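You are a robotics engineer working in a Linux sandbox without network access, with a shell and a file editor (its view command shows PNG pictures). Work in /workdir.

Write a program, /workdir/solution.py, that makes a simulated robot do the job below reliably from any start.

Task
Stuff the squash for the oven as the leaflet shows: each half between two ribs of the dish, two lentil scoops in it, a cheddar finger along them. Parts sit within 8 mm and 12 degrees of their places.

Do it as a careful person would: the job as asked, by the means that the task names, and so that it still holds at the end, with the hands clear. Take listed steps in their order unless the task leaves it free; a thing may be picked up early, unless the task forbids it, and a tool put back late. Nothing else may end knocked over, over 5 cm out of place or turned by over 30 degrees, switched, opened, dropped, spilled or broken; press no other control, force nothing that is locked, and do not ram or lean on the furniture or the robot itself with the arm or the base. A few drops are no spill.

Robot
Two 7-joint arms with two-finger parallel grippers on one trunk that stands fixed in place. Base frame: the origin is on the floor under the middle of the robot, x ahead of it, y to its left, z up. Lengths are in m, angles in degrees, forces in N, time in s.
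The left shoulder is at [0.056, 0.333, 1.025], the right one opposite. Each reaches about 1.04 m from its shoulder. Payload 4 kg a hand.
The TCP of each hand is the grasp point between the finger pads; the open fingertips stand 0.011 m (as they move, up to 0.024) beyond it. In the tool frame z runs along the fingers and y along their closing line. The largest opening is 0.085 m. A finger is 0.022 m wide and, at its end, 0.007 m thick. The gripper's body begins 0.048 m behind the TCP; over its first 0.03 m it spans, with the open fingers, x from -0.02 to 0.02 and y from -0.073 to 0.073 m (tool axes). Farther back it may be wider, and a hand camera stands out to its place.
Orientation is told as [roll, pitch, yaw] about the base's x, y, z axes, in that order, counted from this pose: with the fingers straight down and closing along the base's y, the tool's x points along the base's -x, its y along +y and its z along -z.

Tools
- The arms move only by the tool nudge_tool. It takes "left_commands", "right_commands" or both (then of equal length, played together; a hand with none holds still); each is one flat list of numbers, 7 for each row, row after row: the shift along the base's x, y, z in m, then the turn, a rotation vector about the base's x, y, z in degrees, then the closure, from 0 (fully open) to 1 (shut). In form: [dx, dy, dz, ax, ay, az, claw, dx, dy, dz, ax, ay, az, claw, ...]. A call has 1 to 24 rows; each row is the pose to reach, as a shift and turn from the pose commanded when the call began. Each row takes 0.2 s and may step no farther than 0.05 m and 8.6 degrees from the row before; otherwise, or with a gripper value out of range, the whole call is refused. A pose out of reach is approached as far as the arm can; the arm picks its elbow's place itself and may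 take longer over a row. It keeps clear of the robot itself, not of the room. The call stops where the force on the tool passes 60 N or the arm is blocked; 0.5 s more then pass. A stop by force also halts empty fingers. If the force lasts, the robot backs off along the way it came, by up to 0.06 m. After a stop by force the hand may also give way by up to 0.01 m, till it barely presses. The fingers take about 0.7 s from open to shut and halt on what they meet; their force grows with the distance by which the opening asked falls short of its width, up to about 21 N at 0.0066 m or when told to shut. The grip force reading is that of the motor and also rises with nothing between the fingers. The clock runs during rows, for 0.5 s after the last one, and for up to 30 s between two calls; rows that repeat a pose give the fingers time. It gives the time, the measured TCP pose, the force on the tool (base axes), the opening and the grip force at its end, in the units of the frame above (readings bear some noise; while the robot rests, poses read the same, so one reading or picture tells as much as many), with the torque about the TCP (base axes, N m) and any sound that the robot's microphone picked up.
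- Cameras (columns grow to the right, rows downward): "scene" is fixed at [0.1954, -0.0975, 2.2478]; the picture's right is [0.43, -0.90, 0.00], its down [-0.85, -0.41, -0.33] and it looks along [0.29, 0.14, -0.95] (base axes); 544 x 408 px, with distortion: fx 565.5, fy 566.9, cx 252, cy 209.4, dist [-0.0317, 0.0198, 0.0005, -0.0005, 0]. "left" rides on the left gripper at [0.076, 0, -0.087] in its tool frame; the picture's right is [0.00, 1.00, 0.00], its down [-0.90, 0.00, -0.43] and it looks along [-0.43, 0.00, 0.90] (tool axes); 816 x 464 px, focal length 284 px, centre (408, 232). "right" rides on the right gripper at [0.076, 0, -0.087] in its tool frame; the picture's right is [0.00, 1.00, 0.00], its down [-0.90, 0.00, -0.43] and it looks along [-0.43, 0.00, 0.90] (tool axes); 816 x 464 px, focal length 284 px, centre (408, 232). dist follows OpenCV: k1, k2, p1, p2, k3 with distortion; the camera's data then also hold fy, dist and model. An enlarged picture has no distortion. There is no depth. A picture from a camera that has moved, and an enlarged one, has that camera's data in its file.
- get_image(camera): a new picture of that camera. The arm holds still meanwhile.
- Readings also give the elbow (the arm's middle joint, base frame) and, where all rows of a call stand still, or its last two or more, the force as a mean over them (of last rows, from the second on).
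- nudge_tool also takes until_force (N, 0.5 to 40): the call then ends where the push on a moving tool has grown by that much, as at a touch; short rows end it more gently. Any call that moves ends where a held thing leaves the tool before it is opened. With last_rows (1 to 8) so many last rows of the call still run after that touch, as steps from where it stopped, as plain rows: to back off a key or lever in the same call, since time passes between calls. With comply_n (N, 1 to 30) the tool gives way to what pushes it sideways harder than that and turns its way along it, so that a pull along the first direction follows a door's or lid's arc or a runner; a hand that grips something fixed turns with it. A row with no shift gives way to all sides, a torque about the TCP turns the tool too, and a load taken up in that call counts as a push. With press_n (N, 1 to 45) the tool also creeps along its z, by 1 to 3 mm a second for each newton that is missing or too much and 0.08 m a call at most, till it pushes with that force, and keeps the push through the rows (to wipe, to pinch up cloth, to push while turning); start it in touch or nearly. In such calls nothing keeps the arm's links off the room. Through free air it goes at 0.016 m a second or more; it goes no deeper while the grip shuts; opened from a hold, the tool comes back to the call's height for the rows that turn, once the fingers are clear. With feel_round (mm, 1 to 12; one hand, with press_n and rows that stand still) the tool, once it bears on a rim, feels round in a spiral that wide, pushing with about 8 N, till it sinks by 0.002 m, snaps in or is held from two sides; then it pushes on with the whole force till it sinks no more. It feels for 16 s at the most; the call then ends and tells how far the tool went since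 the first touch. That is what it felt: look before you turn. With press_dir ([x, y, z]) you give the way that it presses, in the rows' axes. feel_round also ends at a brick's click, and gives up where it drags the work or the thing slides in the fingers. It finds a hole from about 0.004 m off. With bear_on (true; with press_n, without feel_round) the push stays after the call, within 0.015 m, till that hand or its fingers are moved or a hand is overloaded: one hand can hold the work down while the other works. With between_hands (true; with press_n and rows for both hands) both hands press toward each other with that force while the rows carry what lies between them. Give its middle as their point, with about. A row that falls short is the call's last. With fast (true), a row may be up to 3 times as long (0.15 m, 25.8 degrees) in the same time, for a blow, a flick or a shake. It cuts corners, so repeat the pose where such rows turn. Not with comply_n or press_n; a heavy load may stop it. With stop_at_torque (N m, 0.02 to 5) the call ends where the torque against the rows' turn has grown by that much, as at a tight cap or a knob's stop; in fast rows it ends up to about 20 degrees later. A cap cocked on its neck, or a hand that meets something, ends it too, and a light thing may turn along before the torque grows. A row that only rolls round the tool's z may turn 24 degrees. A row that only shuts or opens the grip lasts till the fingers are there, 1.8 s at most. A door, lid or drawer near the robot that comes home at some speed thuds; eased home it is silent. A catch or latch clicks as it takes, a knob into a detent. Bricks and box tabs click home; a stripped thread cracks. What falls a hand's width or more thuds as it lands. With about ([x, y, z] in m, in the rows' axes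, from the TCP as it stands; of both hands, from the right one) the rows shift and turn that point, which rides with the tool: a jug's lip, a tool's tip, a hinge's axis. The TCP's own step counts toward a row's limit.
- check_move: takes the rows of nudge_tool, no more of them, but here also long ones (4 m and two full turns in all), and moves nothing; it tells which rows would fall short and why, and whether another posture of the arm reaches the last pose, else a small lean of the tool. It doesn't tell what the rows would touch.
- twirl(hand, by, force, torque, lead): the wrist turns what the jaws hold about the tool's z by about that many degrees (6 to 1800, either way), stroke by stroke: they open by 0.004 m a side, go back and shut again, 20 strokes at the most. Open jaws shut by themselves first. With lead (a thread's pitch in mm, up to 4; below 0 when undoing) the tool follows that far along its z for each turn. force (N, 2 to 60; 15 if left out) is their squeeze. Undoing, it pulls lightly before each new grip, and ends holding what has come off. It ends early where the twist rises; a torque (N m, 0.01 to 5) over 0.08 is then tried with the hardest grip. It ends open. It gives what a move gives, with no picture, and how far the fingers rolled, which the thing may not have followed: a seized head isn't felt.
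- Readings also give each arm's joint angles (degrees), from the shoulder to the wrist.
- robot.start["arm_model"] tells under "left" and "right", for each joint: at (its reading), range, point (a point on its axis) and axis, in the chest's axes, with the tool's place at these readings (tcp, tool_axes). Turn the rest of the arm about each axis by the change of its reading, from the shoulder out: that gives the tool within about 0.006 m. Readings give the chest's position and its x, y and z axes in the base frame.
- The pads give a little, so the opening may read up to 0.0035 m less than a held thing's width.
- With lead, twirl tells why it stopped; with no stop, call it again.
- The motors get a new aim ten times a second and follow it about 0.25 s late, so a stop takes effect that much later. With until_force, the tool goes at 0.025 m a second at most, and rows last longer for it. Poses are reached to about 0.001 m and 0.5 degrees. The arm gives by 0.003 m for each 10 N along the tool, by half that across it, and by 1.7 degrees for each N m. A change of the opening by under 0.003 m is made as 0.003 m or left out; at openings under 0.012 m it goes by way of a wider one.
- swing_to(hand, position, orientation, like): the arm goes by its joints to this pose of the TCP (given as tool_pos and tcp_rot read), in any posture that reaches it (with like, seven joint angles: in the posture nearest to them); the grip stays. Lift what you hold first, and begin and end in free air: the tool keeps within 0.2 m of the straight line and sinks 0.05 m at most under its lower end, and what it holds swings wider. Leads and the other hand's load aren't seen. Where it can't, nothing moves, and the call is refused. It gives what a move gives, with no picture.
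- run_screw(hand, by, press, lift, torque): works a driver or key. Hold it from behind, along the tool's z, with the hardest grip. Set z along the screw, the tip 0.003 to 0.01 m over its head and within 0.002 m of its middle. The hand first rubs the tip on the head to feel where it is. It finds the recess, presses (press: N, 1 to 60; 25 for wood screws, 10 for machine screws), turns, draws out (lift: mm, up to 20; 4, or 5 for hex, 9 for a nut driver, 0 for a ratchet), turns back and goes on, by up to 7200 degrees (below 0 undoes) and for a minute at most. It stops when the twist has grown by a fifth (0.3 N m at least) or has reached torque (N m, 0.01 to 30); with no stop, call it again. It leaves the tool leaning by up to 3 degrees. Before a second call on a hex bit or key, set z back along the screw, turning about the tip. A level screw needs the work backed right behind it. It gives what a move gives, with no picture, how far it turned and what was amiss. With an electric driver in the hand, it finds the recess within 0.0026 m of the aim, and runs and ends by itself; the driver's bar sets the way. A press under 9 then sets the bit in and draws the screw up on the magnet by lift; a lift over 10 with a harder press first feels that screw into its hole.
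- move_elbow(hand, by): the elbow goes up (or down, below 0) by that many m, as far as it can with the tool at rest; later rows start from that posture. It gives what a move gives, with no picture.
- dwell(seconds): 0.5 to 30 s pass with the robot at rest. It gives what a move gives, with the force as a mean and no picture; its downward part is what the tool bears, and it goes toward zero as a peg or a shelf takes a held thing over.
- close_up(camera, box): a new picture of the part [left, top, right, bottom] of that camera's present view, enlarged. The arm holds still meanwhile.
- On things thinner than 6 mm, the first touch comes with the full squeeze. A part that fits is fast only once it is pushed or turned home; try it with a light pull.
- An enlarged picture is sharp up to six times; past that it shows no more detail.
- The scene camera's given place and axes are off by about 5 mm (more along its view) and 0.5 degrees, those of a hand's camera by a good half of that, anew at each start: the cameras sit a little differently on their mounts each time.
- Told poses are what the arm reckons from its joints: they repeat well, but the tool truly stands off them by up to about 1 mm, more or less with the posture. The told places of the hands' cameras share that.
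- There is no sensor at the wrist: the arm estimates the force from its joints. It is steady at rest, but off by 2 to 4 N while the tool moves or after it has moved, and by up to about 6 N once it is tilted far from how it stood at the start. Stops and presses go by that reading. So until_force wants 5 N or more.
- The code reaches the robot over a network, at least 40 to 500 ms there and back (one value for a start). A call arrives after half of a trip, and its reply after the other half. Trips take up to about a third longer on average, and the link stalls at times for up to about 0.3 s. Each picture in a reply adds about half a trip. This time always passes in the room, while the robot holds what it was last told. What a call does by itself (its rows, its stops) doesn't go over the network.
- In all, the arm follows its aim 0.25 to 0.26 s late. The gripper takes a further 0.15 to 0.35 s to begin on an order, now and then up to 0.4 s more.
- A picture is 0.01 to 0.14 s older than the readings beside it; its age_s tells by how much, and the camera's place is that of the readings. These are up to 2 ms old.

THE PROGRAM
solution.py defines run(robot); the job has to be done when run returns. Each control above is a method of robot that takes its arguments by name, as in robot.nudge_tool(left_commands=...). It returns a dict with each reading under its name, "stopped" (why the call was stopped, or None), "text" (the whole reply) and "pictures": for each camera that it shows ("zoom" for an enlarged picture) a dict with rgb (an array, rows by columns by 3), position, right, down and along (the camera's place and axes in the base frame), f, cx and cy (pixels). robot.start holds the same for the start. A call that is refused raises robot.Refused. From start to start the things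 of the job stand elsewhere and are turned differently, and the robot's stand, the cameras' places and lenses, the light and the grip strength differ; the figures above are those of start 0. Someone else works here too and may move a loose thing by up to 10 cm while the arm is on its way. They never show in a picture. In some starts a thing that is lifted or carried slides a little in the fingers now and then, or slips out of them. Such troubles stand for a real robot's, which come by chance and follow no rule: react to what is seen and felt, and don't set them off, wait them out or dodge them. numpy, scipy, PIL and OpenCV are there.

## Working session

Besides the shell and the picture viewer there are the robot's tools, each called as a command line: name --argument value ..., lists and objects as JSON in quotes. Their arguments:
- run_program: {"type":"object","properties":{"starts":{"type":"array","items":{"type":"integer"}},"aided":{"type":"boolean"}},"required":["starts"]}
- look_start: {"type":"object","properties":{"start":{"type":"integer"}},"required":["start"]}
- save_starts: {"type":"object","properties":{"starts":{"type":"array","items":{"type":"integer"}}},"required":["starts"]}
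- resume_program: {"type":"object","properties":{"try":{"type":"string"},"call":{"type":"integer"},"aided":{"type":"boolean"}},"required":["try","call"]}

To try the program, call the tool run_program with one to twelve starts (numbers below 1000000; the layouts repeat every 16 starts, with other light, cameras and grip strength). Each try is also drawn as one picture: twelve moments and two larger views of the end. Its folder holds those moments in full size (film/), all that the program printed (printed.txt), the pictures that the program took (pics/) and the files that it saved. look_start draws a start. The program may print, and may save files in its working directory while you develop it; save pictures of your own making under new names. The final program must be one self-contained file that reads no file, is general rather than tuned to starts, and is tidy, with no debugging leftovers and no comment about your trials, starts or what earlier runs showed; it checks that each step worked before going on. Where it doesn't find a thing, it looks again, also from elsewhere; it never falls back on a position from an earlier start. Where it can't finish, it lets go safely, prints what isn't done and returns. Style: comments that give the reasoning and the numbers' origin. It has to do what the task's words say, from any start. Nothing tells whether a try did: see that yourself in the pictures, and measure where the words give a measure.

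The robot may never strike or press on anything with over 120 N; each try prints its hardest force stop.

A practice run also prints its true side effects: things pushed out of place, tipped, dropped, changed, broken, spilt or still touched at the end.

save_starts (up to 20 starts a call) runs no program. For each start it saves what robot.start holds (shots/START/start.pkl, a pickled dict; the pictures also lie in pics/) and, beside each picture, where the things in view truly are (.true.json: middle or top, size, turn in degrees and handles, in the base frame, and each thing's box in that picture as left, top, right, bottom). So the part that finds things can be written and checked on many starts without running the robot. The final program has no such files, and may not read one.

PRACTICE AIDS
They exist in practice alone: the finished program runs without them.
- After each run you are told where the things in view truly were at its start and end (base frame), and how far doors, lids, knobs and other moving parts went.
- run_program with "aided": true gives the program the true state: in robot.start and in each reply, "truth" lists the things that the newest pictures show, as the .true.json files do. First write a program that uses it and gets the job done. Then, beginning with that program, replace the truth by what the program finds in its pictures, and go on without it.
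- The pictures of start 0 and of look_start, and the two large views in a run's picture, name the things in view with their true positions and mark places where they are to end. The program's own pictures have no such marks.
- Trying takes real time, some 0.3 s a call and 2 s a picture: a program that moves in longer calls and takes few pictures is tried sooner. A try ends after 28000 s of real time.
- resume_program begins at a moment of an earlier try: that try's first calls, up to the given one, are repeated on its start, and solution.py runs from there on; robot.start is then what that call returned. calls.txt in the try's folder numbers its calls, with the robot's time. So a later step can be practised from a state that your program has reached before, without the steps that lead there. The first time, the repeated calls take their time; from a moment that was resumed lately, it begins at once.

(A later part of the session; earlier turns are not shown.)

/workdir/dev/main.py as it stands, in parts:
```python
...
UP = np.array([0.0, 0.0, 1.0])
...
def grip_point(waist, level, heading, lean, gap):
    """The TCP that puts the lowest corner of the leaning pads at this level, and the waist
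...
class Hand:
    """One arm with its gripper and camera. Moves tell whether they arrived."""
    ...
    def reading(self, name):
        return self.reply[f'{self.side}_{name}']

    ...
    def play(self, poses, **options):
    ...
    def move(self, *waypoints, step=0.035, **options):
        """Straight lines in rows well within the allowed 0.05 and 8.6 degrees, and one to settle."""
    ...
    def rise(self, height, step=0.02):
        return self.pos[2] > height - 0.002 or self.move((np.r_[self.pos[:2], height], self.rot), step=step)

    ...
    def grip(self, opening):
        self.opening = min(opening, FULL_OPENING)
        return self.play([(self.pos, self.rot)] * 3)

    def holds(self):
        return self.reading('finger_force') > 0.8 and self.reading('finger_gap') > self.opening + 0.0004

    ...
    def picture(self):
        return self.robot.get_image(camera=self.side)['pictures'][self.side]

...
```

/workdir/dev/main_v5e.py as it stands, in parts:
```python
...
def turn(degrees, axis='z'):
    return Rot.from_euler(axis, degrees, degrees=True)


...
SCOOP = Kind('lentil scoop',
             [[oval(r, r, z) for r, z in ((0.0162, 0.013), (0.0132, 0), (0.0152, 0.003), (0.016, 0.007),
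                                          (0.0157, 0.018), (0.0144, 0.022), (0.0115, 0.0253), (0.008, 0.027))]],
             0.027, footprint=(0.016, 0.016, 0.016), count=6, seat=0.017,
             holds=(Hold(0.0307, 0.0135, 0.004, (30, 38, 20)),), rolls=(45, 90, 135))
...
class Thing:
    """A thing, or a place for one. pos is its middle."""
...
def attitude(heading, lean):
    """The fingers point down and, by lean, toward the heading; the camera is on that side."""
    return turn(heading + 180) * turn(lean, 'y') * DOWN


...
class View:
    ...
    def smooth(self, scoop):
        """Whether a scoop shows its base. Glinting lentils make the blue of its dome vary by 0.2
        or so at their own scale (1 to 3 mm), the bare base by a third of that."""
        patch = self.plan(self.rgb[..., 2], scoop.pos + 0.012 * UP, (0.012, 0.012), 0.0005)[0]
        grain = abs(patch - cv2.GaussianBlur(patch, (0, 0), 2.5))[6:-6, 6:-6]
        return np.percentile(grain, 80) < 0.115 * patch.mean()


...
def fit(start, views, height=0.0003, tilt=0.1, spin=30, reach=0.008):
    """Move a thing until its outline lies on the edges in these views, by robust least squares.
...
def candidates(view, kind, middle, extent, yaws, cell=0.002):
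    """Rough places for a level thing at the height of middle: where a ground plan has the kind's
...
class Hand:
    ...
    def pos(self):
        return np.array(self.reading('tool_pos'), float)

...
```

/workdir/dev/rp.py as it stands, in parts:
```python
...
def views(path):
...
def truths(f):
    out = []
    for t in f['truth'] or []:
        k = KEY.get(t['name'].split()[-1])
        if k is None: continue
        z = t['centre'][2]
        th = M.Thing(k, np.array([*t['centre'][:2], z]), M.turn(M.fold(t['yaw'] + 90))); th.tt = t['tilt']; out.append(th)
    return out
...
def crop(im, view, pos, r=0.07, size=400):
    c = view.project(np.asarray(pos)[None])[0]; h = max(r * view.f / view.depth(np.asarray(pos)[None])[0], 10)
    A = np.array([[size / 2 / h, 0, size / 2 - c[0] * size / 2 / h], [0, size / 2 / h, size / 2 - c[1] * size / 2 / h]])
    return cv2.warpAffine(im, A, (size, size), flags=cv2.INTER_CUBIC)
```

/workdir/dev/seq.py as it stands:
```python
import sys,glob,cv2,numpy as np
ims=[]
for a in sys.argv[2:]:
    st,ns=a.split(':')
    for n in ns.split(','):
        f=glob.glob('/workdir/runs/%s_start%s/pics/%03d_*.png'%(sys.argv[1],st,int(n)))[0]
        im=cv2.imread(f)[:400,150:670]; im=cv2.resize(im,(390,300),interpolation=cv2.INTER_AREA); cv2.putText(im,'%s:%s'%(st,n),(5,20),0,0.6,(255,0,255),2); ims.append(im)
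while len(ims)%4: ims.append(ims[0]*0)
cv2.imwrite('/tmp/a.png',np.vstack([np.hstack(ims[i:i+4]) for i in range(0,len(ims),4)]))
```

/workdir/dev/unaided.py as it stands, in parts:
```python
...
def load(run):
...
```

View /tmp/a.png

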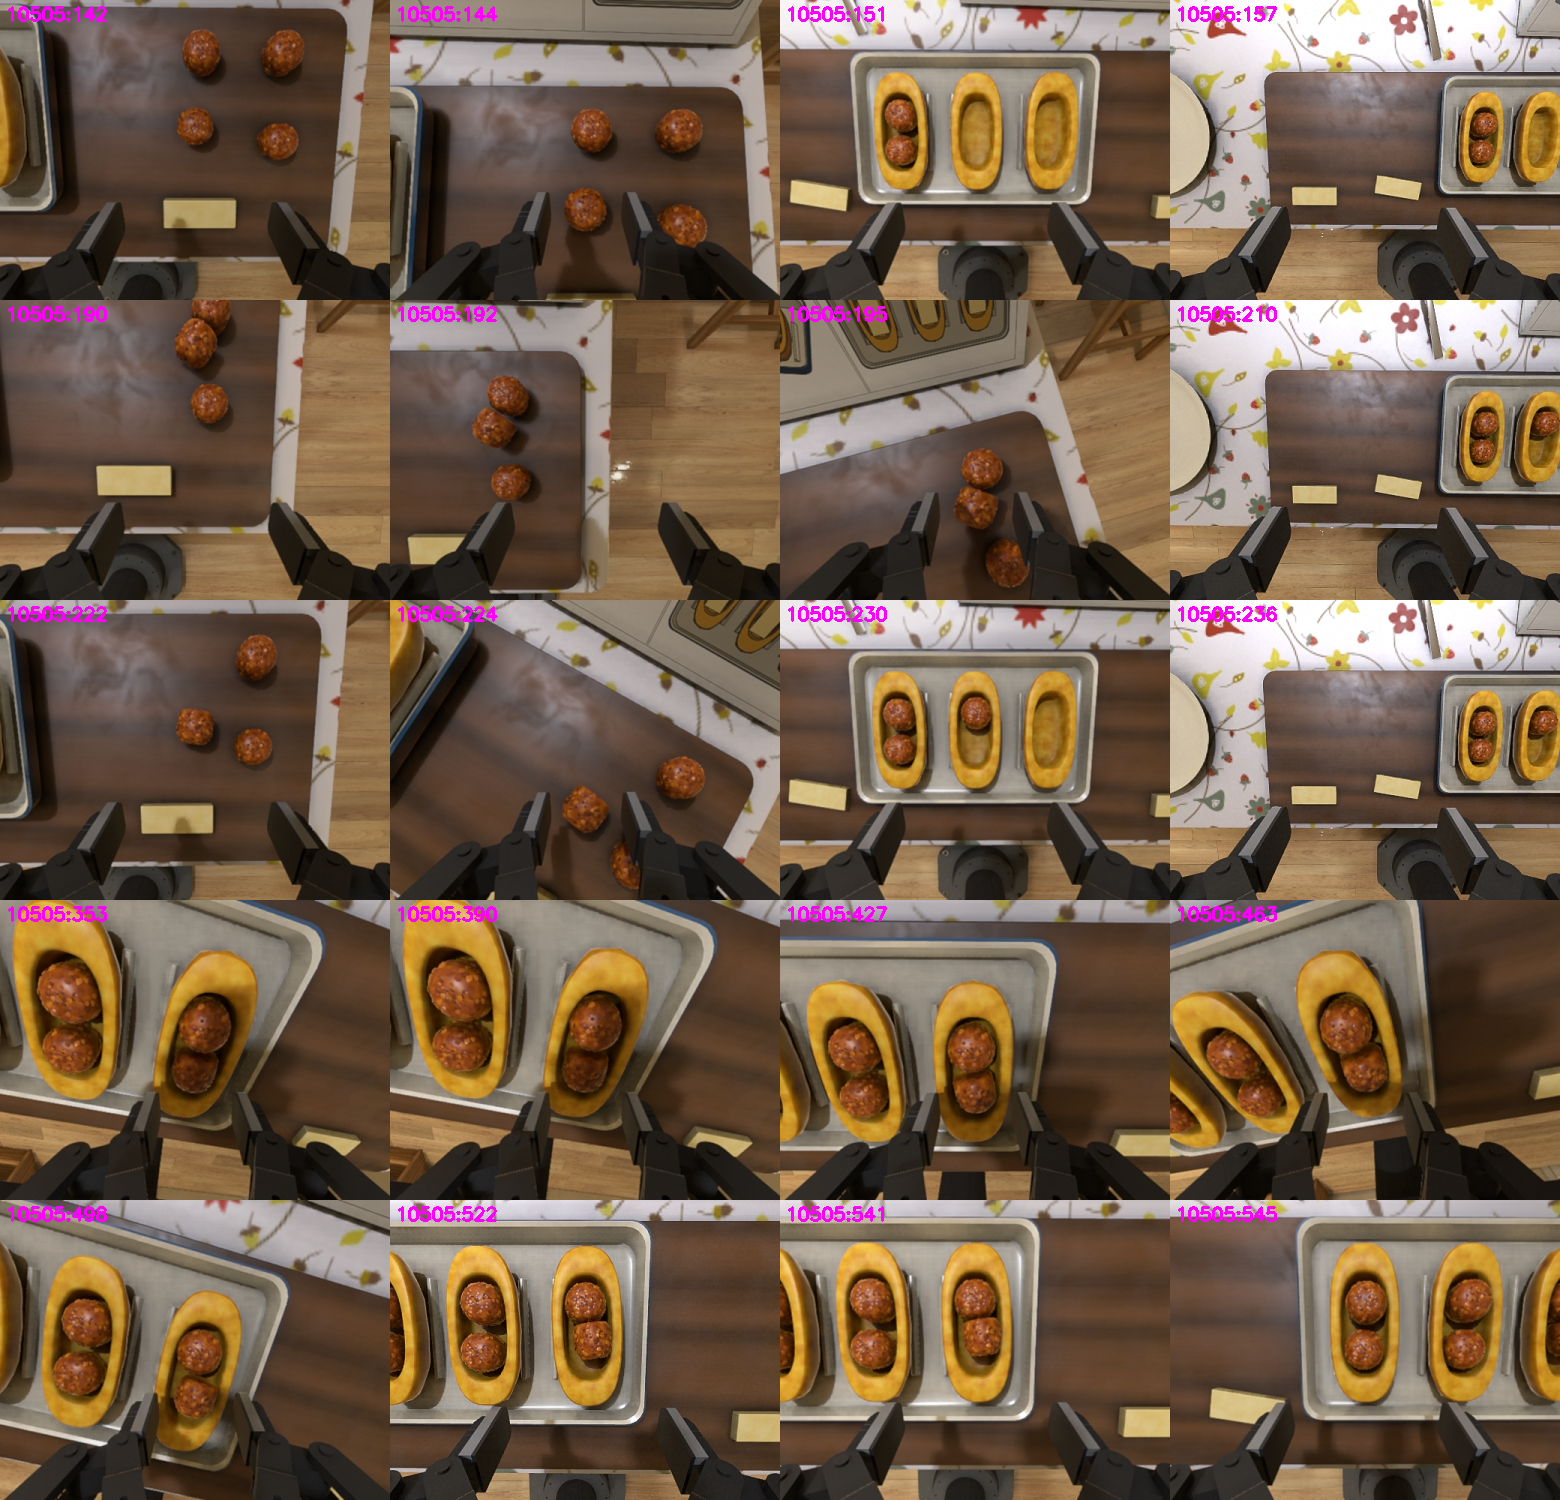

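```bash
cd /workdir && sed -n '1,200p' dev/replay.py | head -70; echo ----; cat dev/rp.py | head -60; echo ---; cat dev/unaided.py | head -50; sed -n '315,332p' runs/050_start10505/calls.txt | tr '\n' ';'
```

```text
"""replay.py run call : feeds the recorded replies to the run's own solution.py up to a call, leaves `cook`"""
import sys,pickle,numpy as np
def replay(run,n,src=None):
    O=pickle.load(open('/workdir/runs/%s/out.pkl'%run,'rb'))
    code=open(src or '/workdir/runs/%s/solution.py'%run).read().split('# ---------------------------------------------------------------- development only')[0]
    import types; m=types.ModuleType('sol'); sys.modules['sol']=m; exec(code,m.__dict__)
    class Stop(Exception): pass
    class R:
        start=O[0]; Refused=RuntimeError; i=0
        def __getattr__(s,k):
            def g(**kw):
                if R.i>=n: raise Stop
                R.i+=1; r=dict(O[R.i]); assert r['call']==k,(R.i,k,r['call'])
                if k=='nudge_tool':
                    key=[a for a in kw if a.endswith('commands')][0]
                    if len(r['args'][key])!=len(kw[key]) or abs(r['args'][key][-1]-kw[key][-1])>0.05: r['stopped']=r['stopped'] or 'FAKE DROP'
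                return r
            return g
    cook=m.Cook(R())
    try: cook.work()
    except Stop: pass
    return m,cook,O
----
"""replay helpers: build Views from an out.pkl with the program's own code"""
import sys, os, pickle; sys.path.insert(0,'/workdir/dev')
import numpy as np, cv2
from util import save, mosaic
import main as M
from main import *
class FakeRobot:
    def __init__(s, start): s.start = start
def views(path):
    o = pickle.load(open(path, 'rb')); fr = FakeRobot(o[0]); hands = {s: M.Hand(fr, s) for s in ('left', 'right')}
    out = []; done = set()
    for n, r in enumerate(o):
        if 'left_tool_pos' in r:
            for h in hands.values(): h.reply = r
        if r['call'] == 'get_image':
            side = r['args']['camera']
            if side not in hands: continue
            h = hands[side]; pic = r['pictures'][side]
            if side not in done:
                h.picture = lambda pic=pic: pic
                if h.calibrate(): done.add(side); h.white = h.white * eval(os.environ.get('WB', '1'))
            pos, rot = h.pos, h.rot
            out.append(dict(n=n, side=side, pic=pic, mk=(lambda h=h, pic=pic, reply=h.reply: (setattr(h, 'reply', reply), h.view(pic))[1]), pos=pos, rot=rot, gap=h.reading('finger_gap'), force=h.reading('finger_force'), truth=r.get('truth')))
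    return out
KEY = {'half': M.HALF, 'scoop': M.SCOOP, 'finger': M.CHEDDAR, 'dish': M.DISH}
def truths(f):
    out = []
    for t in f['truth'] or []:
        k = KEY.get(t['name'].split()[-1])
        if k is None: continue
        z = t['centre'][2]
        th = M.Thing(k, np.array([*t['centre'][:2], z]), M.turn(M.fold(t['yaw'] + 90))); th.tt = t['tilt']; out.append(th)
    return out
def draw(im, view, thing, col=(0, 255, 0), S=1):
    for cloud in thing.kind.clouds:
        uv = (view.project(thing.at(cloud)) + 0.5) * S - 0.5
        cv2.polylines(im, [cv2.convexHull(np.round(uv * 16).astype(np.int32))], True, col, 1, cv2.LINE_AA, shift=4)
def crop(im, view, pos, r=0.07, size=400):
    c = view.project(np.asarray(pos)[None])[0]; h = max(r * view.f / view.depth(np.asarray(pos)[None])[0], 10)
    A = np.array([[size / 2 / h, 0, size / 2 - c[0] * size / 2 / h], [0, size / 2 / h, size / 2 - c[1] * size / 2 / h]])
    return cv2.warpAffine(im, A, (size, size), flags=cv2.INTER_CUBIC)
---
"""Views from the pics/ folder of an unaided try"""
import sys,glob,json; sys.path.insert(0,'/workdir/dev')
from rp import *
def load(run):
    s,c=np.sin(np.radians(25.5)),np.cos(np.radians(25.5)); A=np.array([[0,1,0],[-c,0,-s],[-s,0,c]])
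    class R: start={}
    H={k:Hand(R,k) for k in('left','right')}; done=set(); out={}
    for f in sorted(glob.glob('/workdir/runs/%s/pics/*.json'%run))[3:]:
        p=json.load(open(f)); p['rgb']=cv2.imread(f[:-4]+'png')[...,::-1].copy(); n,side=f.split('/')[-1][:-5].split('_'); h=H[side]
        rot=Rot.from_matrix(np.array([p['right'],p['down'],p['along']]).T@A); pos=p['position']-rot.apply(CAMERA)
        h.reply={side+'_tool_pos':pos,side+'_tcp_rot':(rot*DOWN.inv()).as_euler('xyz',degrees=True),side+'_finger_gap':0.085}
        if side not in done:
            h.picture=lambda: p
            if h.calibrate(): done.add(side)
        out[int(n)]=(lambda h=h,p=p,reply=h.reply:(setattr(h,'reply',reply),h.view(p))[1],p)
    return out
if __name__=='__main__':
    V=load('036_start2707'); sc=Scene(); sc.level=0.7605
    fm=lambda t:'%s %s t%.0f m%.2f'%(t.kind.name[-5:],(t.pos*1000).round(1),t.tilt,t.match)
    for over,sl in ((266,(274,276,278)),(286,(293,295,297)),(321,(328,330,332))):
        sc.locate_dish(V[over][0]()); sc.level=0.7605; vs=[]
        for n in sl:
            vs.append(V[n][0]()); sc.update(vs[-1])
        sc.things=distinct([sc.examine(t,vs) for t in sc.things if sc.in_dish(t)])
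        print(over,[fm(t) for t in sc.things],sc.stage().name,[fm(p) for p in sc.open_places(SCOOP)])
    ims=[crop(V[n][1]['rgb'],V[n][0](),[0.594,-0.082,0.79],0.07,330) for n in (264,278,293,300,302,304,306,308)]
    save(mosaic(ims,4))
315 627.5 s nudge_tool;316 629.3 s nudge_tool;317 630.6 s nudge_tool;318 631.8 s nudge_tool;319 634.2 s nudge_tool;320 634.5 s get_image;321 637.6 s nudge_tool;322 637.9 s get_image;323 642.2 s nudge_tool;324 645.0 s nudge_tool;325 645.3 s get_image;326 648.7 s nudge_tool;327 649.0 s get_image;328 651.0 s nudge_tool;329 651.3 s get_image;330 653.3 s nudge_tool;331 653.6 s get_image;332 662.4 s nudge_tool;
```

```bash
cd /workdir && nproc && cat > dev/side_stat.py <<'E'
"""scoops on the board in looks from 0.10 above: level fit against the truth's tilt"""
import sys,glob,pickle; sys.path.insert(0,'/workdir/dev')
from rp import *
from multiprocessing import Pool
def one(path):
    out=[]
    try: V=views(path)
    except Exception as e: return out
    for f in V:
        if not f['truth'] or abs(f['pos'][2]-0.86)>0.004 or f['gap']<0.08: continue
        if np.degrees((f['rot']*attitude(0,18).inv()).magnitude())>2: continue
        for t in truths(f):
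            if t.kind is not SCOOP or t.pos[2]>0.779 or np.hypot(t.pos[0]-0.06-f['pos'][0],t.pos[1]-f['pos'][1])>0.02: continue
            v=f['mk'](); g=Thing(SCOOP,np.r_[t.pos[:2],0.7605+0.0135],turn(0)); lv=fit(g,[v])
            side=max((fit(Thing(SCOOP,np.r_[t.pos[:2],0.7605+0.016],turn(y)*turn(90,'x')),[v]) for y in range(0,360,45)),key=lambda x:x.snug)
            out.append((path.split('/')[-2],f['n'],t.tt,lv.match,lv.snug,side.snug,bool(v.smooth(lv)),crop(f['pic']['rgb'],v,t.pos,0.028,100)))
    return out
if __name__=='__main__':
    P=[p for p in sorted(glob.glob('/workdir/runs/*/out.pkl')) if int(p.split('/')[-2][:3])>=18]
    R=sum(Pool(4).map(one,P),[]); pickle.dump(R,open('/tmp/side.pkl','wb'))
    U=np.array([r[3:6] for r in R if r[2]<5]); print('upright',len(U)); 
    for i,n in enumerate(('match','snug','side')): print(n,np.percentile(U[:,i],[0,1,5,25,50,75,100]).round(2))
    print('side/snug',np.percentile(U[:,2]/U[:,1],[0,50,75,95,99,100]).round(2))
    for r in R:
        if r[2]>=5: print(r[:3],np.round(r[3:6],2),r[6])
E
time python3 dev/side_stat.py 2>&1 | tail -60
```

```text
2
/workdir/dev/side_stat.py:23: RuntimeWarning: divide by zero encountered in divide
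  print('side/snug',np.percentile(U[:,2]/U[:,1],[0,50,75,95,99,100]).round(2))
/workdir/dev/side_stat.py:23: RuntimeWarning: invalid value encountered in divide
  print('side/snug',np.percentile(U[:,2]/U[:,1],[0,50,75,95,99,100]).round(2))
upright 527
match [0.   0.94 0.99 1.   1.   1.   1.  ]
snug [0.   0.7  0.92 0.94 0.95 0.95 0.97]
side [0.   0.55 0.63 0.65 0.66 0.67 0.71]
side/snug [nan nan nan nan nan nan]
('020_start40', 751, 88) [0.8  0.62 0.93] False
('020_start41', 263, 88) [0.88 0.62 0.93] False
('020_start41', 340, 88) [0.88 0.62 0.94] False
('020_start42', 173, 88) [0.89 0.66 0.93] False
('020_start42', 582, 180) [1.   0.93 0.71] True
('020_start42', 617, 88) [0.87 0.61 0.92] False
('020_start44', 440, 180) [1.   0.89 0.68] True
('020_start44', 474, 88) [0.87 0.63 0.87] False
('020_start44', 512, 88) [0.88 0.62 0.94] False
('022_start41', 356, 88) [0.89 0.61 0.94] False
('022_start42', 168, 130) [0.72 0.6  0.7 ] False
('022_start42', 262, 88) [0.91 0.59 0.91] False
('022_start42', 360, 88) [0.92 0.67 0.93] False
('022_start42', 469, 88) [0.84 0.61 0.88] False
('022_start42', 505, 88) [0.83 0.63 0.89] False
('022_start42', 534, 88) [0.88 0.64 0.82] False
('022_start44', 295, 88) [0.95 0.66 0.89] False
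('023_start55', 277, 88) [0.86 0.58 0.93] False
('023_start58', 352, 88) [0.83 0.62 0.95] False
('023_start59', 329, 88) [0.97 0.66 0.93] False
('023_start59', 449, 88) [0.86 0.62 0.93] False
('030_start1052', 179, 180) [1.   0.92 0.67] True
('030_start1052', 214, 88) [0.89 0.61 0.92] False
('034_start76', 251, 180) [1.   0.92 0.69] True
('034_start76', 285, 88) [0.83 0.61 0.92] False
('034_start78', 278, 88) [0.84 0.6  0.94] False
('034_start78', 402, 88) [0.86 0.66 0.89] False
('034_start79', 194, 88) [0.89 0.61 0.93] False
('039_start86', 259, 88) [0.94 0.63 0.89] False
('039_start86', 359, 180) [1.   0.91 0.66] True
('039_start86', 393, 88) [0.9 0.6 0.9] False
('039_start86', 507, 88) [0.86 0.55 0.84] False
('039_start86', 619, 88) [0.92 0.61 0.93] False
('039_start87', 167, 130) [0.67 0.55 0.7 ] False
('039_start87', 199, 88) [0.87 0.68 0.92] False
('043_start90', 278, 88) [0.83 0.59 0.93] False
('043_start90', 438, 88) [0.81 0.59 0.94] False
('043_start91', 580, 88) [0.88 0.67 0.81] False
('043_start91', 656, 88) [0.88 0.64 0.7 ] False
('043_start91', 692, 88) [0.86 0.6  0.69] False
('044_start90', 186, 88) [0.77 0.6  0.93] False
('044_start90', 215, 130) [0.71 0.48 0.72] False
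('044_start90', 247, 88) [0.86 0.6  0.91] False
('044_start91', 471, 180) [0.99 0.89 0.7 ] True
('044_start91', 505, 88) [0.94 0.6  0.9 ] False
('044_start93', 268, 88) [0.85 0.58 0.89] False
('044_start93', 360, 88) [0.83 0.63 0.92] False
('044_start93', 527, 88) [0.96 0.67 0.89] False
('044_start93', 609, 88) [0.91 0.61 0.92] False
('044_start94', 183, 180) [1.   0.89 0.69] True
('044_start94', 216, 88) [0.82 0.53 0.89] False
real	1m27.183s
user	2m5.973s
sys	0m15.262s
```

```bash
cd /workdir && cat > /tmp/u.py <<'E'
import sys,glob; sys.path.insert(0,'/workdir/dev')
from unaided import *
V=load('050_start10505')
L=[l.split() for l in open('/workdir/runs/050_start10505/calls.txt') if 'get_image' in l]
m=dict(zip(sorted(V),[l[0] for l in L])); print({k:m[k] for k in (142,144,151,186,195,205,222,224,230,277,279,281,293,295,320)})
for n in (142,186,222,279):
    v=V[n][0](); 
    spot=v.origin+(v.origin[2]-0.775)*v.axes[2]/-v.axes[2][2]
    for g in candidates(v,SCOOP,np.r_[spot[:2],0.774],[0.1,0.1],[0]):
        lv=fit(g,[v]); side=max((fit(Thing(SCOOP,np.r_[lv.pos[:2],0.7605+0.016],turn(y)*turn(90,'x')),[v]) for y in range(0,360,45)),key=lambda x:x.snug)
        print(n,(lv.pos*1000).round(),'slant %.2f match %.2f snug %.2f side %.2f'%(lv.slant,lv.match,lv.snug,side.snug))
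E
python3 /tmp/u.py
```

```text
{142: '115', 144: '117', 151: '123', 186: '154', 195: '162', 205: '171', 222: '186', 224: '188', 230: '194', 277: '237', 279: '239', 281: '241', 293: '252', 295: '254', 320: '277'}
142 [ 622. -284.  774.] slant 0.40 match 0.99 snug 0.90 side 0.75
142 [ 635. -209.  774.] slant 0.09 match 1.00 snug 0.95 side 0.62
186 [ 623. -285.  774.] slant 0.18 match 1.00 snug 0.94 side 0.71
186 [ 671. -273.  774.] slant 0.08 match 0.79 snug 0.55 side 0.80
186 [ 699. -285.  774.] slant 0.24 match 0.83 snug 0.78 side 0.64
222 [ 622. -285.  774.] slant 0.28 match 0.99 snug 0.91 side 0.73
222 [ 640. -233.  774.] slant 0.08 match 0.92 snug 0.64 side 0.92
222 [ 698. -285.  774.] slant 0.47 match 0.96 snug 0.83 side 0.75
279 [ 640. -231.  774.] slant 0.09 match 0.92 snug 0.65 side 0.91
```

```bash
cd /workdir && cat dev/main.py dev/log.py > solution.py && cat dev/lg.sh
```

```text
#!/bin/bash
# lg.sh run a b : compact log
awk -v a=$2 -v b=$3 '$1>=a && $1<=b' runs/$1/log.txt | grep -v -E "calibrate|examined" | sed -E 's/^([0-9]+ [0-9]+s survey [A-Za-z]+ <dish [0-9.-]+ [0-9.-]+).*/\1/; s/ off\[.*\]\]/]/; s/ s[01]\.[0-9]+//g; s/^([0-9]+) [0-9]+s/\1/; s/^([0-9]+ done).*/\1/' | cut -c1-${4:-130} | grep -v -E "^[0-9]+ (TROUBLE|picked|NOPICK)"
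```

resume_program --try "050_start10505" --call 253 --aided true

```text
start 10505: the program ran to its end; ended at 2641 s after 1034 calls; force stops 0; side effects: none; picture: runs/051_start10505/film.png
truly, at the start (base frame, m): hollow squash half middle [0.662, 0.405, 0.775], turned -90.0 degrees; lentil stuffing scoop middle [0.689, -0.152, 0.773], turned 116.0 degrees; lentil stuffing scoop middle [0.633, -0.157, 0.773], turned -67.0 degrees; cheddar finger middle [0.552, 0.375, 0.765], turned 0.0 degrees; hollow squash half middle [0.662, 0.322, 0.775], turned -90.0 degrees; lentil stuffing scoop middle [0.697, -0.215, 0.773], turned -90.0 degrees; lentil stuffing scoop middle [0.635, -0.21, 0.773], turned -7.0 degrees; cheddar finger middle [0.566, 0.244, 0.765], turned -10.0 degrees; hollow squash half middle [0.662, 0.239, 0.775], turned -90.0 degrees; lentil stuffing scoop middle [0.697, -0.285, 0.773], turned -90.0 degrees; lentil stuffing scoop middle [0.622, -0.285, 0.773], turned -90.0 degrees; cheddar finger middle [0.552, -0.215, 0.765], turned 0.0 degrees; ribbed oven dish middle [0.644, 0.05, 0.773], turned -90.0 degrees; walnut carving board middle [0.622, 0.05, 0.755], turned -90.0 degrees; squash leaflet middle [0.886, -0.144, 0.883], turned -91.0 degrees
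truly, at the end (base frame, m): hollow squash half middle [0.643, 0.134, 0.78], turned -90.0 degrees; lentil stuffing scoop middle [0.624, 0.133, 0.79], turned 110.0 degrees; lentil stuffing scoop middle [0.67, 0.05, 0.79], turned -106.0 degrees; cheddar finger middle [0.552, 0.375, 0.765], turned 0.0 degrees; hollow squash half middle [0.647, 0.049, 0.78], turned -89.0 degrees; lentil stuffing scoop middle [0.662, 0.133, 0.79], turned -13.0 degrees; lentil stuffing scoop middle [0.626, -0.037, 0.792], turned 87.0 degrees; cheddar finger middle [0.566, 0.244, 0.765], turned -10.0 degrees; hollow squash half middle [0.644, -0.034, 0.78], turned -90.0 degrees; lentil stuffing scoop middle [0.663, -0.034, 0.79], turned -91.0 degrees; lentil stuffing scoop middle [0.628, 0.049, 0.79], turned -89.0 degrees; cheddar finger middle [0.552, -0.215, 0.765], turned 0.0 degrees; cream side plate middle [0.651, 0.631, 0.76], turned 16.0 degrees
Not in place: 3 x cheddar finger
calls 1034 troubles 28 drops 0 max tilt 88
```

```bash
cd /workdir && cp dev/main.py solution.py; head -50 runs/051_start10505/log.txt | cut -c1-330
```

```text
2 504s stopped right None 2 -1.8 -0.5 [-0.1, -0.8, 0.5] [30.4, 73.8, 18.1, 2.3, -31.5, 115.9, 130.3]
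9 529s calibrate right True [-0.6, -2.0, -2.9] [209.0, 205.0, 205.0]
12 539s calibrate left True [0.5, -0.1, 0.0] [199.0, 193.0, 196.0]
24 560s examined <scoop 664.3 -33.0 787.7 y72.2 t17 m0.82 s1.00 err 1.3 -1.0 -2.3>
24 560s examined <scoop 628.7 -33.0 792.1 y-88.9 t82 m0.90 s1.00 err -0.3 1.0 0.1 TILT88>
24 560s examined <scoop 624.2 50.2 791.3 y49.2 t13 m0.86 s1.00 err 0.2 0.2 1.3>
24 560s examined <scoop 664.3 48.4 788.4 y-46.4 t30 m0.77 s1.00 err 2.3 1.4 -1.6>
24 560s examined <scoop 623.8 132.0 791.3 y31.0 t10 m0.95 s1.00 err 0.8 0.0 1.3>
24 560s examined <scoop 660.6 130.3 787.2 y-58.0 t15 m0.85 s1.00 err -0.4 0.3 -2.8>
24 560s survey False <dish 644.4 50.6 768.9 y-0.2 t0 m1.00 s0.92 err 0.4 0.6 -4.1 -0.2> <finge 563.9 241.7 760.9 y80.2 t0 m1.00 s1.00 err -2.1 -2.3 -4.1 0.2> <finge 550.6 374.7 760.9 y89.5 t0 m1.00 s1.00 err -1.4 -0.3 -4.1 -0.5> <finge 551.0 -214.3 760.9 y-90.0 t0 m1.00 s1.00 err -1.0 0.7 -4.1 0.0> <scoop 664.3 -33.0 787.7 y72.2
32 579s examined <scoop 663.9 48.1 788.2 y78.4 t19 m0.77 s1.00 err 1.9 1.1 -1.8>
32 579s inspect <scoop 663.9 48.1 788.2 y78.4 t19 m0.77 s1.00 err 1.9 1.1 -1.8>
32 579s plan [left h0 l0>0 w30.9 o45 ASIDE off[-6.0, 0.0, 28.6]]
40 604s grip 0.03095 0.0267 0.0288 5.1
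40 604s picked <scoop 663.9 48.1 788.2 y78.4 t19 m0.83 s1.00 err 1.9 1.1 -1.8>
43 608s stopped left stopped in row 4 (left hand): the held thing left the tool;  -0.4 0.4 1 [-6.4, 110.3, 1.1] [24.2, 53.9, 14.6, 54.7, -12.5, 72.7, -11.6]
44 610s LAID [665.6, 127.3, 867.8]
44 610s TROUBLE
57 631s examined <scoop 663.4 -32.3 791.8 y10.5 t14 m0.77 s1.00 err 0.4 -0.3 1.8>
57 631s examined <scoop 628.6 -33.2 792.3 y-89.3 t82 m0.90 s1.00 err -0.4 0.8 0.3 TILT88>
57 631s examined <scoop 624.3 45.8 787.1 y-10.4 t0 m0.70 s1.00 err 0.3 -0.2 -2.9>
57 631s examined <scoop 624.7 132.8 786.9 y48.6 t12 m0.95 s1.00 err 1.7 0.8 -3.1>
57 631s examined <scoop 660.9 131.4 787.2 y-8.0 t9 m0.85 s1.00 err -0.1 0.4 -2.8>
57 631s examined <half 642.7 131.6 780.7 y1.5 t3 m0.97 s0.99 err 0.7 -0.4 0.7 -0.5>
57 631s examined <scoop 664.6 91.4 782.5 y-3.4 t88 m0.76 s1.00 err 0.6 0.4 0.5 TILT80>
57 631s survey False <dish 644.4 50.1 768.9 y-0.1 t0 m0.99 s0.93 err 0.4 0.1 -4.1 -0.1> <finge 563.5 241.4 760.9 y80.2 t0 m1.00 s1.00 err -2.5 -2.6 -4.1 0.2> <finge 550.0 374.4 760.9 y89.7 t0 m1.00 s1.00 err -2.0 -0.6 -4.1 -0.3> <finge 551.3 -214.2 760.9 y-89.7 t0 m1.00 s1.00 err -0.7 0.8 -4.1 0.3> <scoop 663.4 -32.3 791.8 y10.5
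65 648s inspect <scoop 664.5 90.3 785.8 y-23.6 t0 m0.77 s1.00 err 0.5 -0.7 3.8 TILT80>
65 648s plan [left h-90 l30>30 w30.7 o45 direct off[-3.1, -0.0, 17.5]]
71 669s grip 0.0307 0.028 0.0304 6.4
71 669s picked <scoop 663.9 89.7 785.8 y-34.3 t0 m0.78 s1.00 err -0.1 -1.3 3.8 TILT80>
82 686s done <half 643.6 48.7 781.3 y-0.8 t4 m0.80 s1.00 err -0.4 0.7 1.3 -0.8> <scoop 662.6 48.4 786.5 y-5.2 t0 m0.80 s1.00 err 2.6 0.4 -5.5 TILT88>
90 697s examined <scoop 662.9 -33.0 791.1 y-53.4 t19 m0.77 s1.00 err -0.1 -1.0 1.1>
90 697s inspect <scoop 662.9 -33.0 791.1 y-53.4 t19 m0.77 s1.00 err -0.1 -1.0 1.1>
90 697s plan [right h0 l0>0 w31.7 o46 ASIDE off[-6.0, 0.0, 25.7]]
99 725s NOGRIP 0.0317 0.0457 0.0455 0.1
99 725s NOPICK
99 725s TROUBLE
113 747s examined <scoop 625.5 46.9 787.4 y7.2 t12 m0.85 s1.00 err 0.5 -1.1 -2.6>
113 747s examined <scoop 660.1 47.6 791.7 y86.5 t84 m0.91 s1.00 err 0.1 -0.4 -0.3 TILT88>
113 747s examined <scoop 663.2 -34.7 786.7 y-40.0 t0 m0.57 s1.00 err 1.2 -0.7 -3.3>
113 747s examined <scoop 628.1 -30.7 793.0 y-89.0 t84 m0.87 s1.00 err -0.9 -0.7 1.0 TILT88>
113 747s survey False <dish 643.8 48.1 768.9 y-0.0 t0 m0.94 s0.91 err -0.2 -1.9 -4.1 -0.0> <finge 551.3 -214.8 760.9 y-89.9 t0 m1.00 s1.00 err -0.7 0.2 -4.1 0.1> <finge 563.7 241.8 760.9 y80.3 t0 m1.00 s1.00 err -2.3 -2.2 -4.1 0.3> <finge 550.2 374.8 760.9 y89.6 t0 m1.00 s1.00 err -1.8 -0.2 -4.1 -0.4> <scoop 623.7 132.6 786.8 y-
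121 766s examined <scoop 660.2 47.9 791.6 y86.6 t85 m0.88 s0.98 err 0.2 -0.1 -0.4 TILT88>
121 766s inspect <scoop 660.2 47.9 791.6 y86.6 t85 m0.88 s0.98 err 0.2 -0.1 -0.4 TILT88>
121 766s plan [left h0 l0>0 w30.9 o45 ASIDE off[-6.0, 0.0, 25.2]]
129 787s grip 0.03087 0.0258 0.0281 5.7
129 787s picked <scoop 660.2 47.9 791.6 y86.6 t85 m0.81 s0.98 err 0.2 -0.1 -0.4 TILT88>
130 788s stopped left stopped in row 3 (left hand): the held thing left the tool;  0.1 -1.1 0.4 [0.8, -1.3, 16.9] [39.0, 63.5, 44.7, 46.0, -39.4, 81.4, -8.4]
130 788s TROUBLE
144 811s examined <scoop 664.2 -33.4 786.6 y-35.1 t0 m0.59 s1.00 err 2.2 0.6 -3.4>
```

```bash
cd /workdir && python3 dev/seq.py 050 10303:186,188,215,221,252,258,287,298 10404:188,190,217,224,247,253,282,288 10202:177,179,181,195 11010:188,190,192,195
```

```text
(no output)
```

View /tmp/a.png

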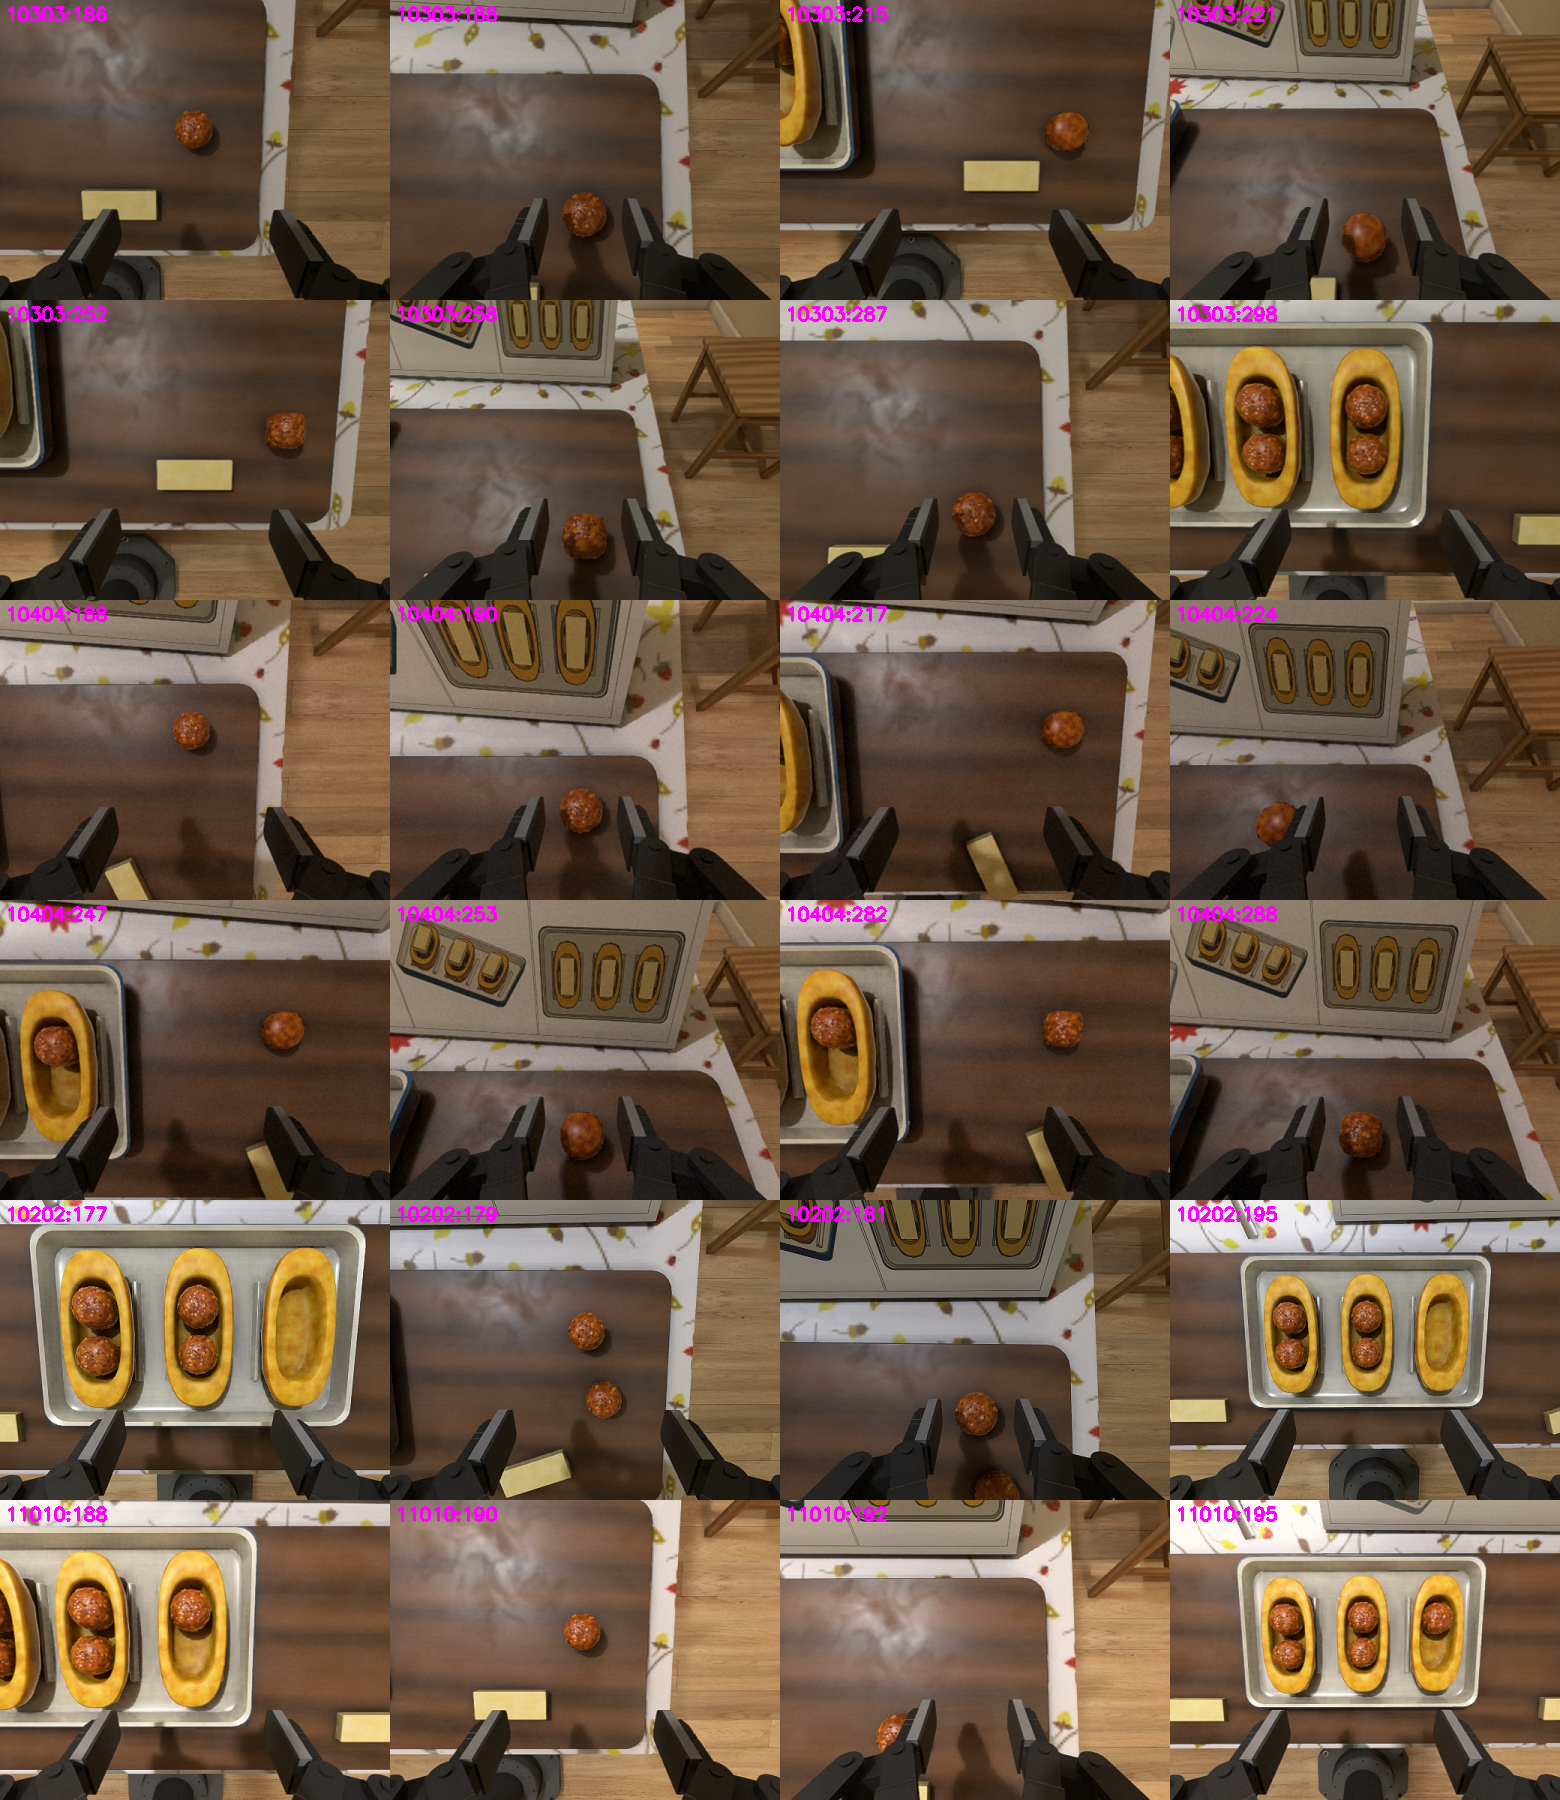

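```bash
cd /workdir && cat > dev/lying_exp.py <<'E'


import pickle, traceback
_T = {}
class _Spy:
    def __init__(s, robot): s.r = robot; s.start = robot.start; s.Refused = robot.Refused
    def __getattr__(s, k):
        f = getattr(s.r, k)
        def g(**kw):
            r = f(**kw)
            if r.get('pictures'): _T['truth'] = r.get('truth')
            return r
        return g
_ROWS = []
def _near(word, p):
    return min((t for t in _T['truth'] if word in t['name']), key=lambda t: np.linalg.norm(np.array(t['centre'])[:2] - p[:2]))
VARIANTS = [(d, lean, ask) for ask in (0.0255, 0.024) for lean in (0, 20) for d in (1.3, 0.3, -1.0)]
def _exp(robot):
    hand = Hand(robot, 'right'); hand.opening = 0.040
    spot = np.array([0.629, -0.034, 0.792])
    hand.rise(0.86); hand.picture()
    for n in range(36):
        d, lean, ask = v = VARIANTS[n % len(VARIANTS)]
        s = _near('scoop', spot); sp = np.array(s['centre']); h = np.array(_near('hollow', sp)['centre'])
        if s['tilt'] < 60 or sp[2] > 0.794: print('no longer lying', s); return
        rot = attitude(0, lean)
        pos = grip_point(np.r_[sp[0], h[1], 0.792], 0.796 + d / 1000, 0, lean, 0.029)
        hand.opening = 0.039
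        hand.move((np.r_[pos[:2], max(hand.pos[2], pos[2] + 0.016)], rot), (pos, rot), step=0.007)
        hand.grip(ask)
        gap, force, fz, z = hand.reading('finger_gap'), hand.reading('finger_force'), hand.reading('wrist_force')[2], hand.pos[2] - pos[2]
        up = hand.move((pos + 0.006 * UP, rot), step=0.012)
        gaps = [hand.reading('finger_gap')]
        for k in range(3):
            if hand.holds(): hand.play([(hand.pos, hand.rot)] * 5); gaps.append(hand.reading('finger_gap'))
        hand.picture(); t = _near('scoop', sp)
        print(v, 'z%.1f fz%.0f gap%.1f F%.0f' % (z * 1000, fz, gap * 1000, force), [round(g * 1000, 1) for g in gaps], 'HELD' if t['centre'][2] > 0.7945 else 'lost', t['centre'], t['tilt'], t['yaw'])
        if t['centre'][2] > 0.7945: hand.move((pos + 0.002 * UP, rot), step=0.012)
        hand.grip(0.039); hand.picture()
def run(robot):
    try: _exp(_Spy(robot))
    except Exception: print(traceback.format_exc()[-900:])
E
cat dev/main.py dev/lying_exp.py > solution.py
```

```text
(no output)
```

resume_program --try "050_start10505" --call 253 --aided true

```text
start 10505: the program ran to its end; ended at 792 s after 218 calls; force stops 0; side effects: none; picture: runs/052_start10505/film.png
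truly, at the start (base frame, m): hollow squash half middle [0.662, 0.405, 0.775], turned -90.0 degrees; lentil stuffing scoop middle [0.689, -0.152, 0.773], turned 116.0 degrees; lentil stuffing scoop middle [0.633, -0.157, 0.773], turned -67.0 degrees; cheddar finger middle [0.552, 0.375, 0.765], turned 0.0 degrees; hollow squash half middle [0.662, 0.322, 0.775], turned -90.0 degrees; lentil stuffing scoop middle [0.697, -0.215, 0.773], turned -90.0 degrees; lentil stuffing scoop middle [0.635, -0.21, 0.773], turned -7.0 degrees; cheddar finger middle [0.566, 0.244, 0.765], turned -10.0 degrees; hollow squash half middle [0.662, 0.239, 0.775], turned -90.0 degrees; lentil stuffing scoop middle [0.697, -0.285, 0.773], turned -90.0 degrees; lentil stuffing scoop middle [0.622, -0.285, 0.773], turned -90.0 degrees; cheddar finger middle [0.552, -0.215, 0.765], turned 0.0 degrees; ribbed oven dish middle [0.644, 0.05, 0.773], turned -90.0 degrees; walnut carving board middle [0.622, 0.05, 0.755], turned -90.0 degrees; squash leaflet middle [0.886, -0.144, 0.883], turned -91.0 degrees
truly, at the end (base frame, m): hollow squash half middle [0.642, 0.131, 0.78], turned -90.0 degrees; lentil stuffing scoop middle [0.661, 0.13, 0.79], turned 115.0 degrees; lentil stuffing scoop middle [0.623, 0.131, 0.79], turned -102.0 degrees; cheddar finger middle [0.552, 0.375, 0.765], turned 0.0 degrees; hollow squash half middle [0.642, 0.049, 0.78], turned -90.0 degrees; lentil stuffing scoop middle [0.662, 0.047, 0.79], turned -90.0 degrees; lentil stuffing scoop middle [0.635, -0.032, 0.792], turned 90.0 degrees; cheddar finger middle [0.566, 0.244, 0.765], turned -10.0 degrees; hollow squash half middle [0.645, -0.03, 0.78], turned -89.0 degrees; lentil stuffing scoop middle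 [0.665, -0.029, 0.79], turned -90.0 degrees; lentil stuffing scoop middle [0.624, 0.05, 0.79], turned -90.0 degrees; cheddar finger middle [0.552, -0.215, 0.765], turned 0.0 degrees; ribbed oven dish middle [0.644, 0.05, 0.773], turned -90.0 degrees; walnut carving board middle [0.622, 0.05, 0.755], turned -90.0 degrees; squash leaflet middle [0.886, -0.144, 0.883], turned -91.0 degrees; cream side plate middle [0.651, 0.631, 0.76], turned 16.0 degrees

(-1.0, 20, 0.0255) z1.1 fz1 gap27.6 F8 [25.3] lost [0.63, -0.035, 0.792] 88 91.0
(1.3, 0, 0.024) z0.5 fz0 gap26.5 F6 [23.9] lost [0.63, -0.033, 0.792] 88 89.0
(0.3, 0, 0.024) z0.9 fz-1 gap26.9 F10 [23.7] lost [0.629, -0.033, 0.792] 88 89.0
(-1.0, 0, 0.024) z0.7 fz2 gap27.6 F15 [24.4] lost [0.628, -0.033, 0.792] 88 89.0
(1.3, 20, 0.024) z0.7 fz1 gap26.0 F6 [23.9] lost [0.628, -0.033, 0.792] 88 89.0
(0.3, 20, 0.024) z0.9 fz0 gap26.9 F8 [23.9] lost [0.629, -0.033, 0.792] 88 89.0
(-1.0, 20, 0.024) z1.0 fz2 gap27.6 F11 [23.9] lost [0.631, -0.034, 0.792] 88 90.0
(1.3, 0, 0.0255) z0.2 fz0 gap26.9 F5 [25.3] lost [0.631, -0.034, 0.792] 88 90.0
(0.3, 0, 0.0255) z0.0 fz0 gap28.1 F6 [24.4] lost [0.63, -0.034, 0.792] 88 91.0
(-1.0, 0, 0.0255) z1.2 fz1 gap28.1 F8 [25.5] lost [0.63, -0.034, 0.792] 88 91.0
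(1.3, 20, 0.0255) z0.8 fz-1 gap26.5 F3 [25.5] lost [0.63, -0.032, 0.792] 88 91.0
(0.3, 20, 0.0255) z0.5 fz1 gap27.1 F5 [25.5] lost [0.631, -0.032, 0.792] 88 91.0
(-1.0, 20, 0.0255) z0.8 fz1 gap28.1 F8 [25.5] lost [0.632, -0.033, 0.792] 88 92.0
(1.3, 0, 0.024) z0.1 fz0 gap26.5 F10 [23.7] lost [0.631, -0.034, 0.792] 88 92.0
(0.3, 0, 0.024) z0.3 fz1 gap27.1 F12 [23.7] lost [0.631, -0.034, 0.792] 88 92.0
(-1.0, 0, 0.024) z0.7 fz1 gap27.6 F14 [24.4] lost [0.631, -0.034, 0.792] 88 92.0
(1.3, 20, 0.024) z0.1 fz0 gap26.5 F7 [23.9] lost [0.631, -0.034, 0.792] 88 90.0
(0.3, 20, 0.024) z0.7 fz1 gap26.9 F9 [23.9] lost [0.632, -0.034, 0.792] 88 90.0
(-1.0, 20, 0.024) z1.2 fz2 gap27.1 F11 [24.4] lost [0.634, -0.034, 0.792] 88 91.0
(1.3, 0, 0.0255) z0.5 fz-1 gap26.9 F4 [25.3] lost [0.634, -0.035, 0.792] 88 92.0
(0.3, 0, 0.0255) z0.9 fz-0 gap27.1 F6 [25.3] lost [0.634, -0.035, 0.792] 88 91.0
(-1.0, 0, 0.0255) z0.9 fz0 gap28.1 F9 [25.3] lost [0.633, -0.035, 0.792] 88 91.0
(1.3, 20, 0.0255) z0.3 fz1 gap26.9 F4 [25.3] lost [0.633, -0.035, 0.792] 88 91.0
(0.3, 20, 0.0255) z0.8 fz1 gap27.1 F6 [25.3] lost [0.633, -0.035, 0.792] 88 91.0
(-1.0, 20, 0.0255) z1.0 fz1 gap28.1 F8 [25.3] lost [0.633, -0.035, 0.792] 88 91.0
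(1.3, 0, 0.024) z0.0 fz-0 gap26.9 F10 [23.7] lost [0.633, -0.035, 0.792] 88 90.0
(0.3, 0, 0.024) z0.8 fz1 gap26.9 F10 [23.7] lost [0.633, -0.035, 0.792] 88 90.0
(-1.0, 0, 0.024) z1.0 fz2 gap27.6 F15 [24.4] lost [0.632, -0.035, 0.792] 88 91.0
(1.3, 20, 0.024) z0.4 fz0 gap26.0 F6 [23.9] lost [0.633, -0.033, 0.792] 88 90.0
(0.3, 20, 0.024) z1.0 fz1 gap26.9 F9 [23.9] lost [0.633, -0.033, 0.792] 88 90.0
(-1.0, 20, 0.024) z1.1 fz2 gap27.1 F9 [23.9] lost [0.635, -0.032, 0.792] 88 91.0
```

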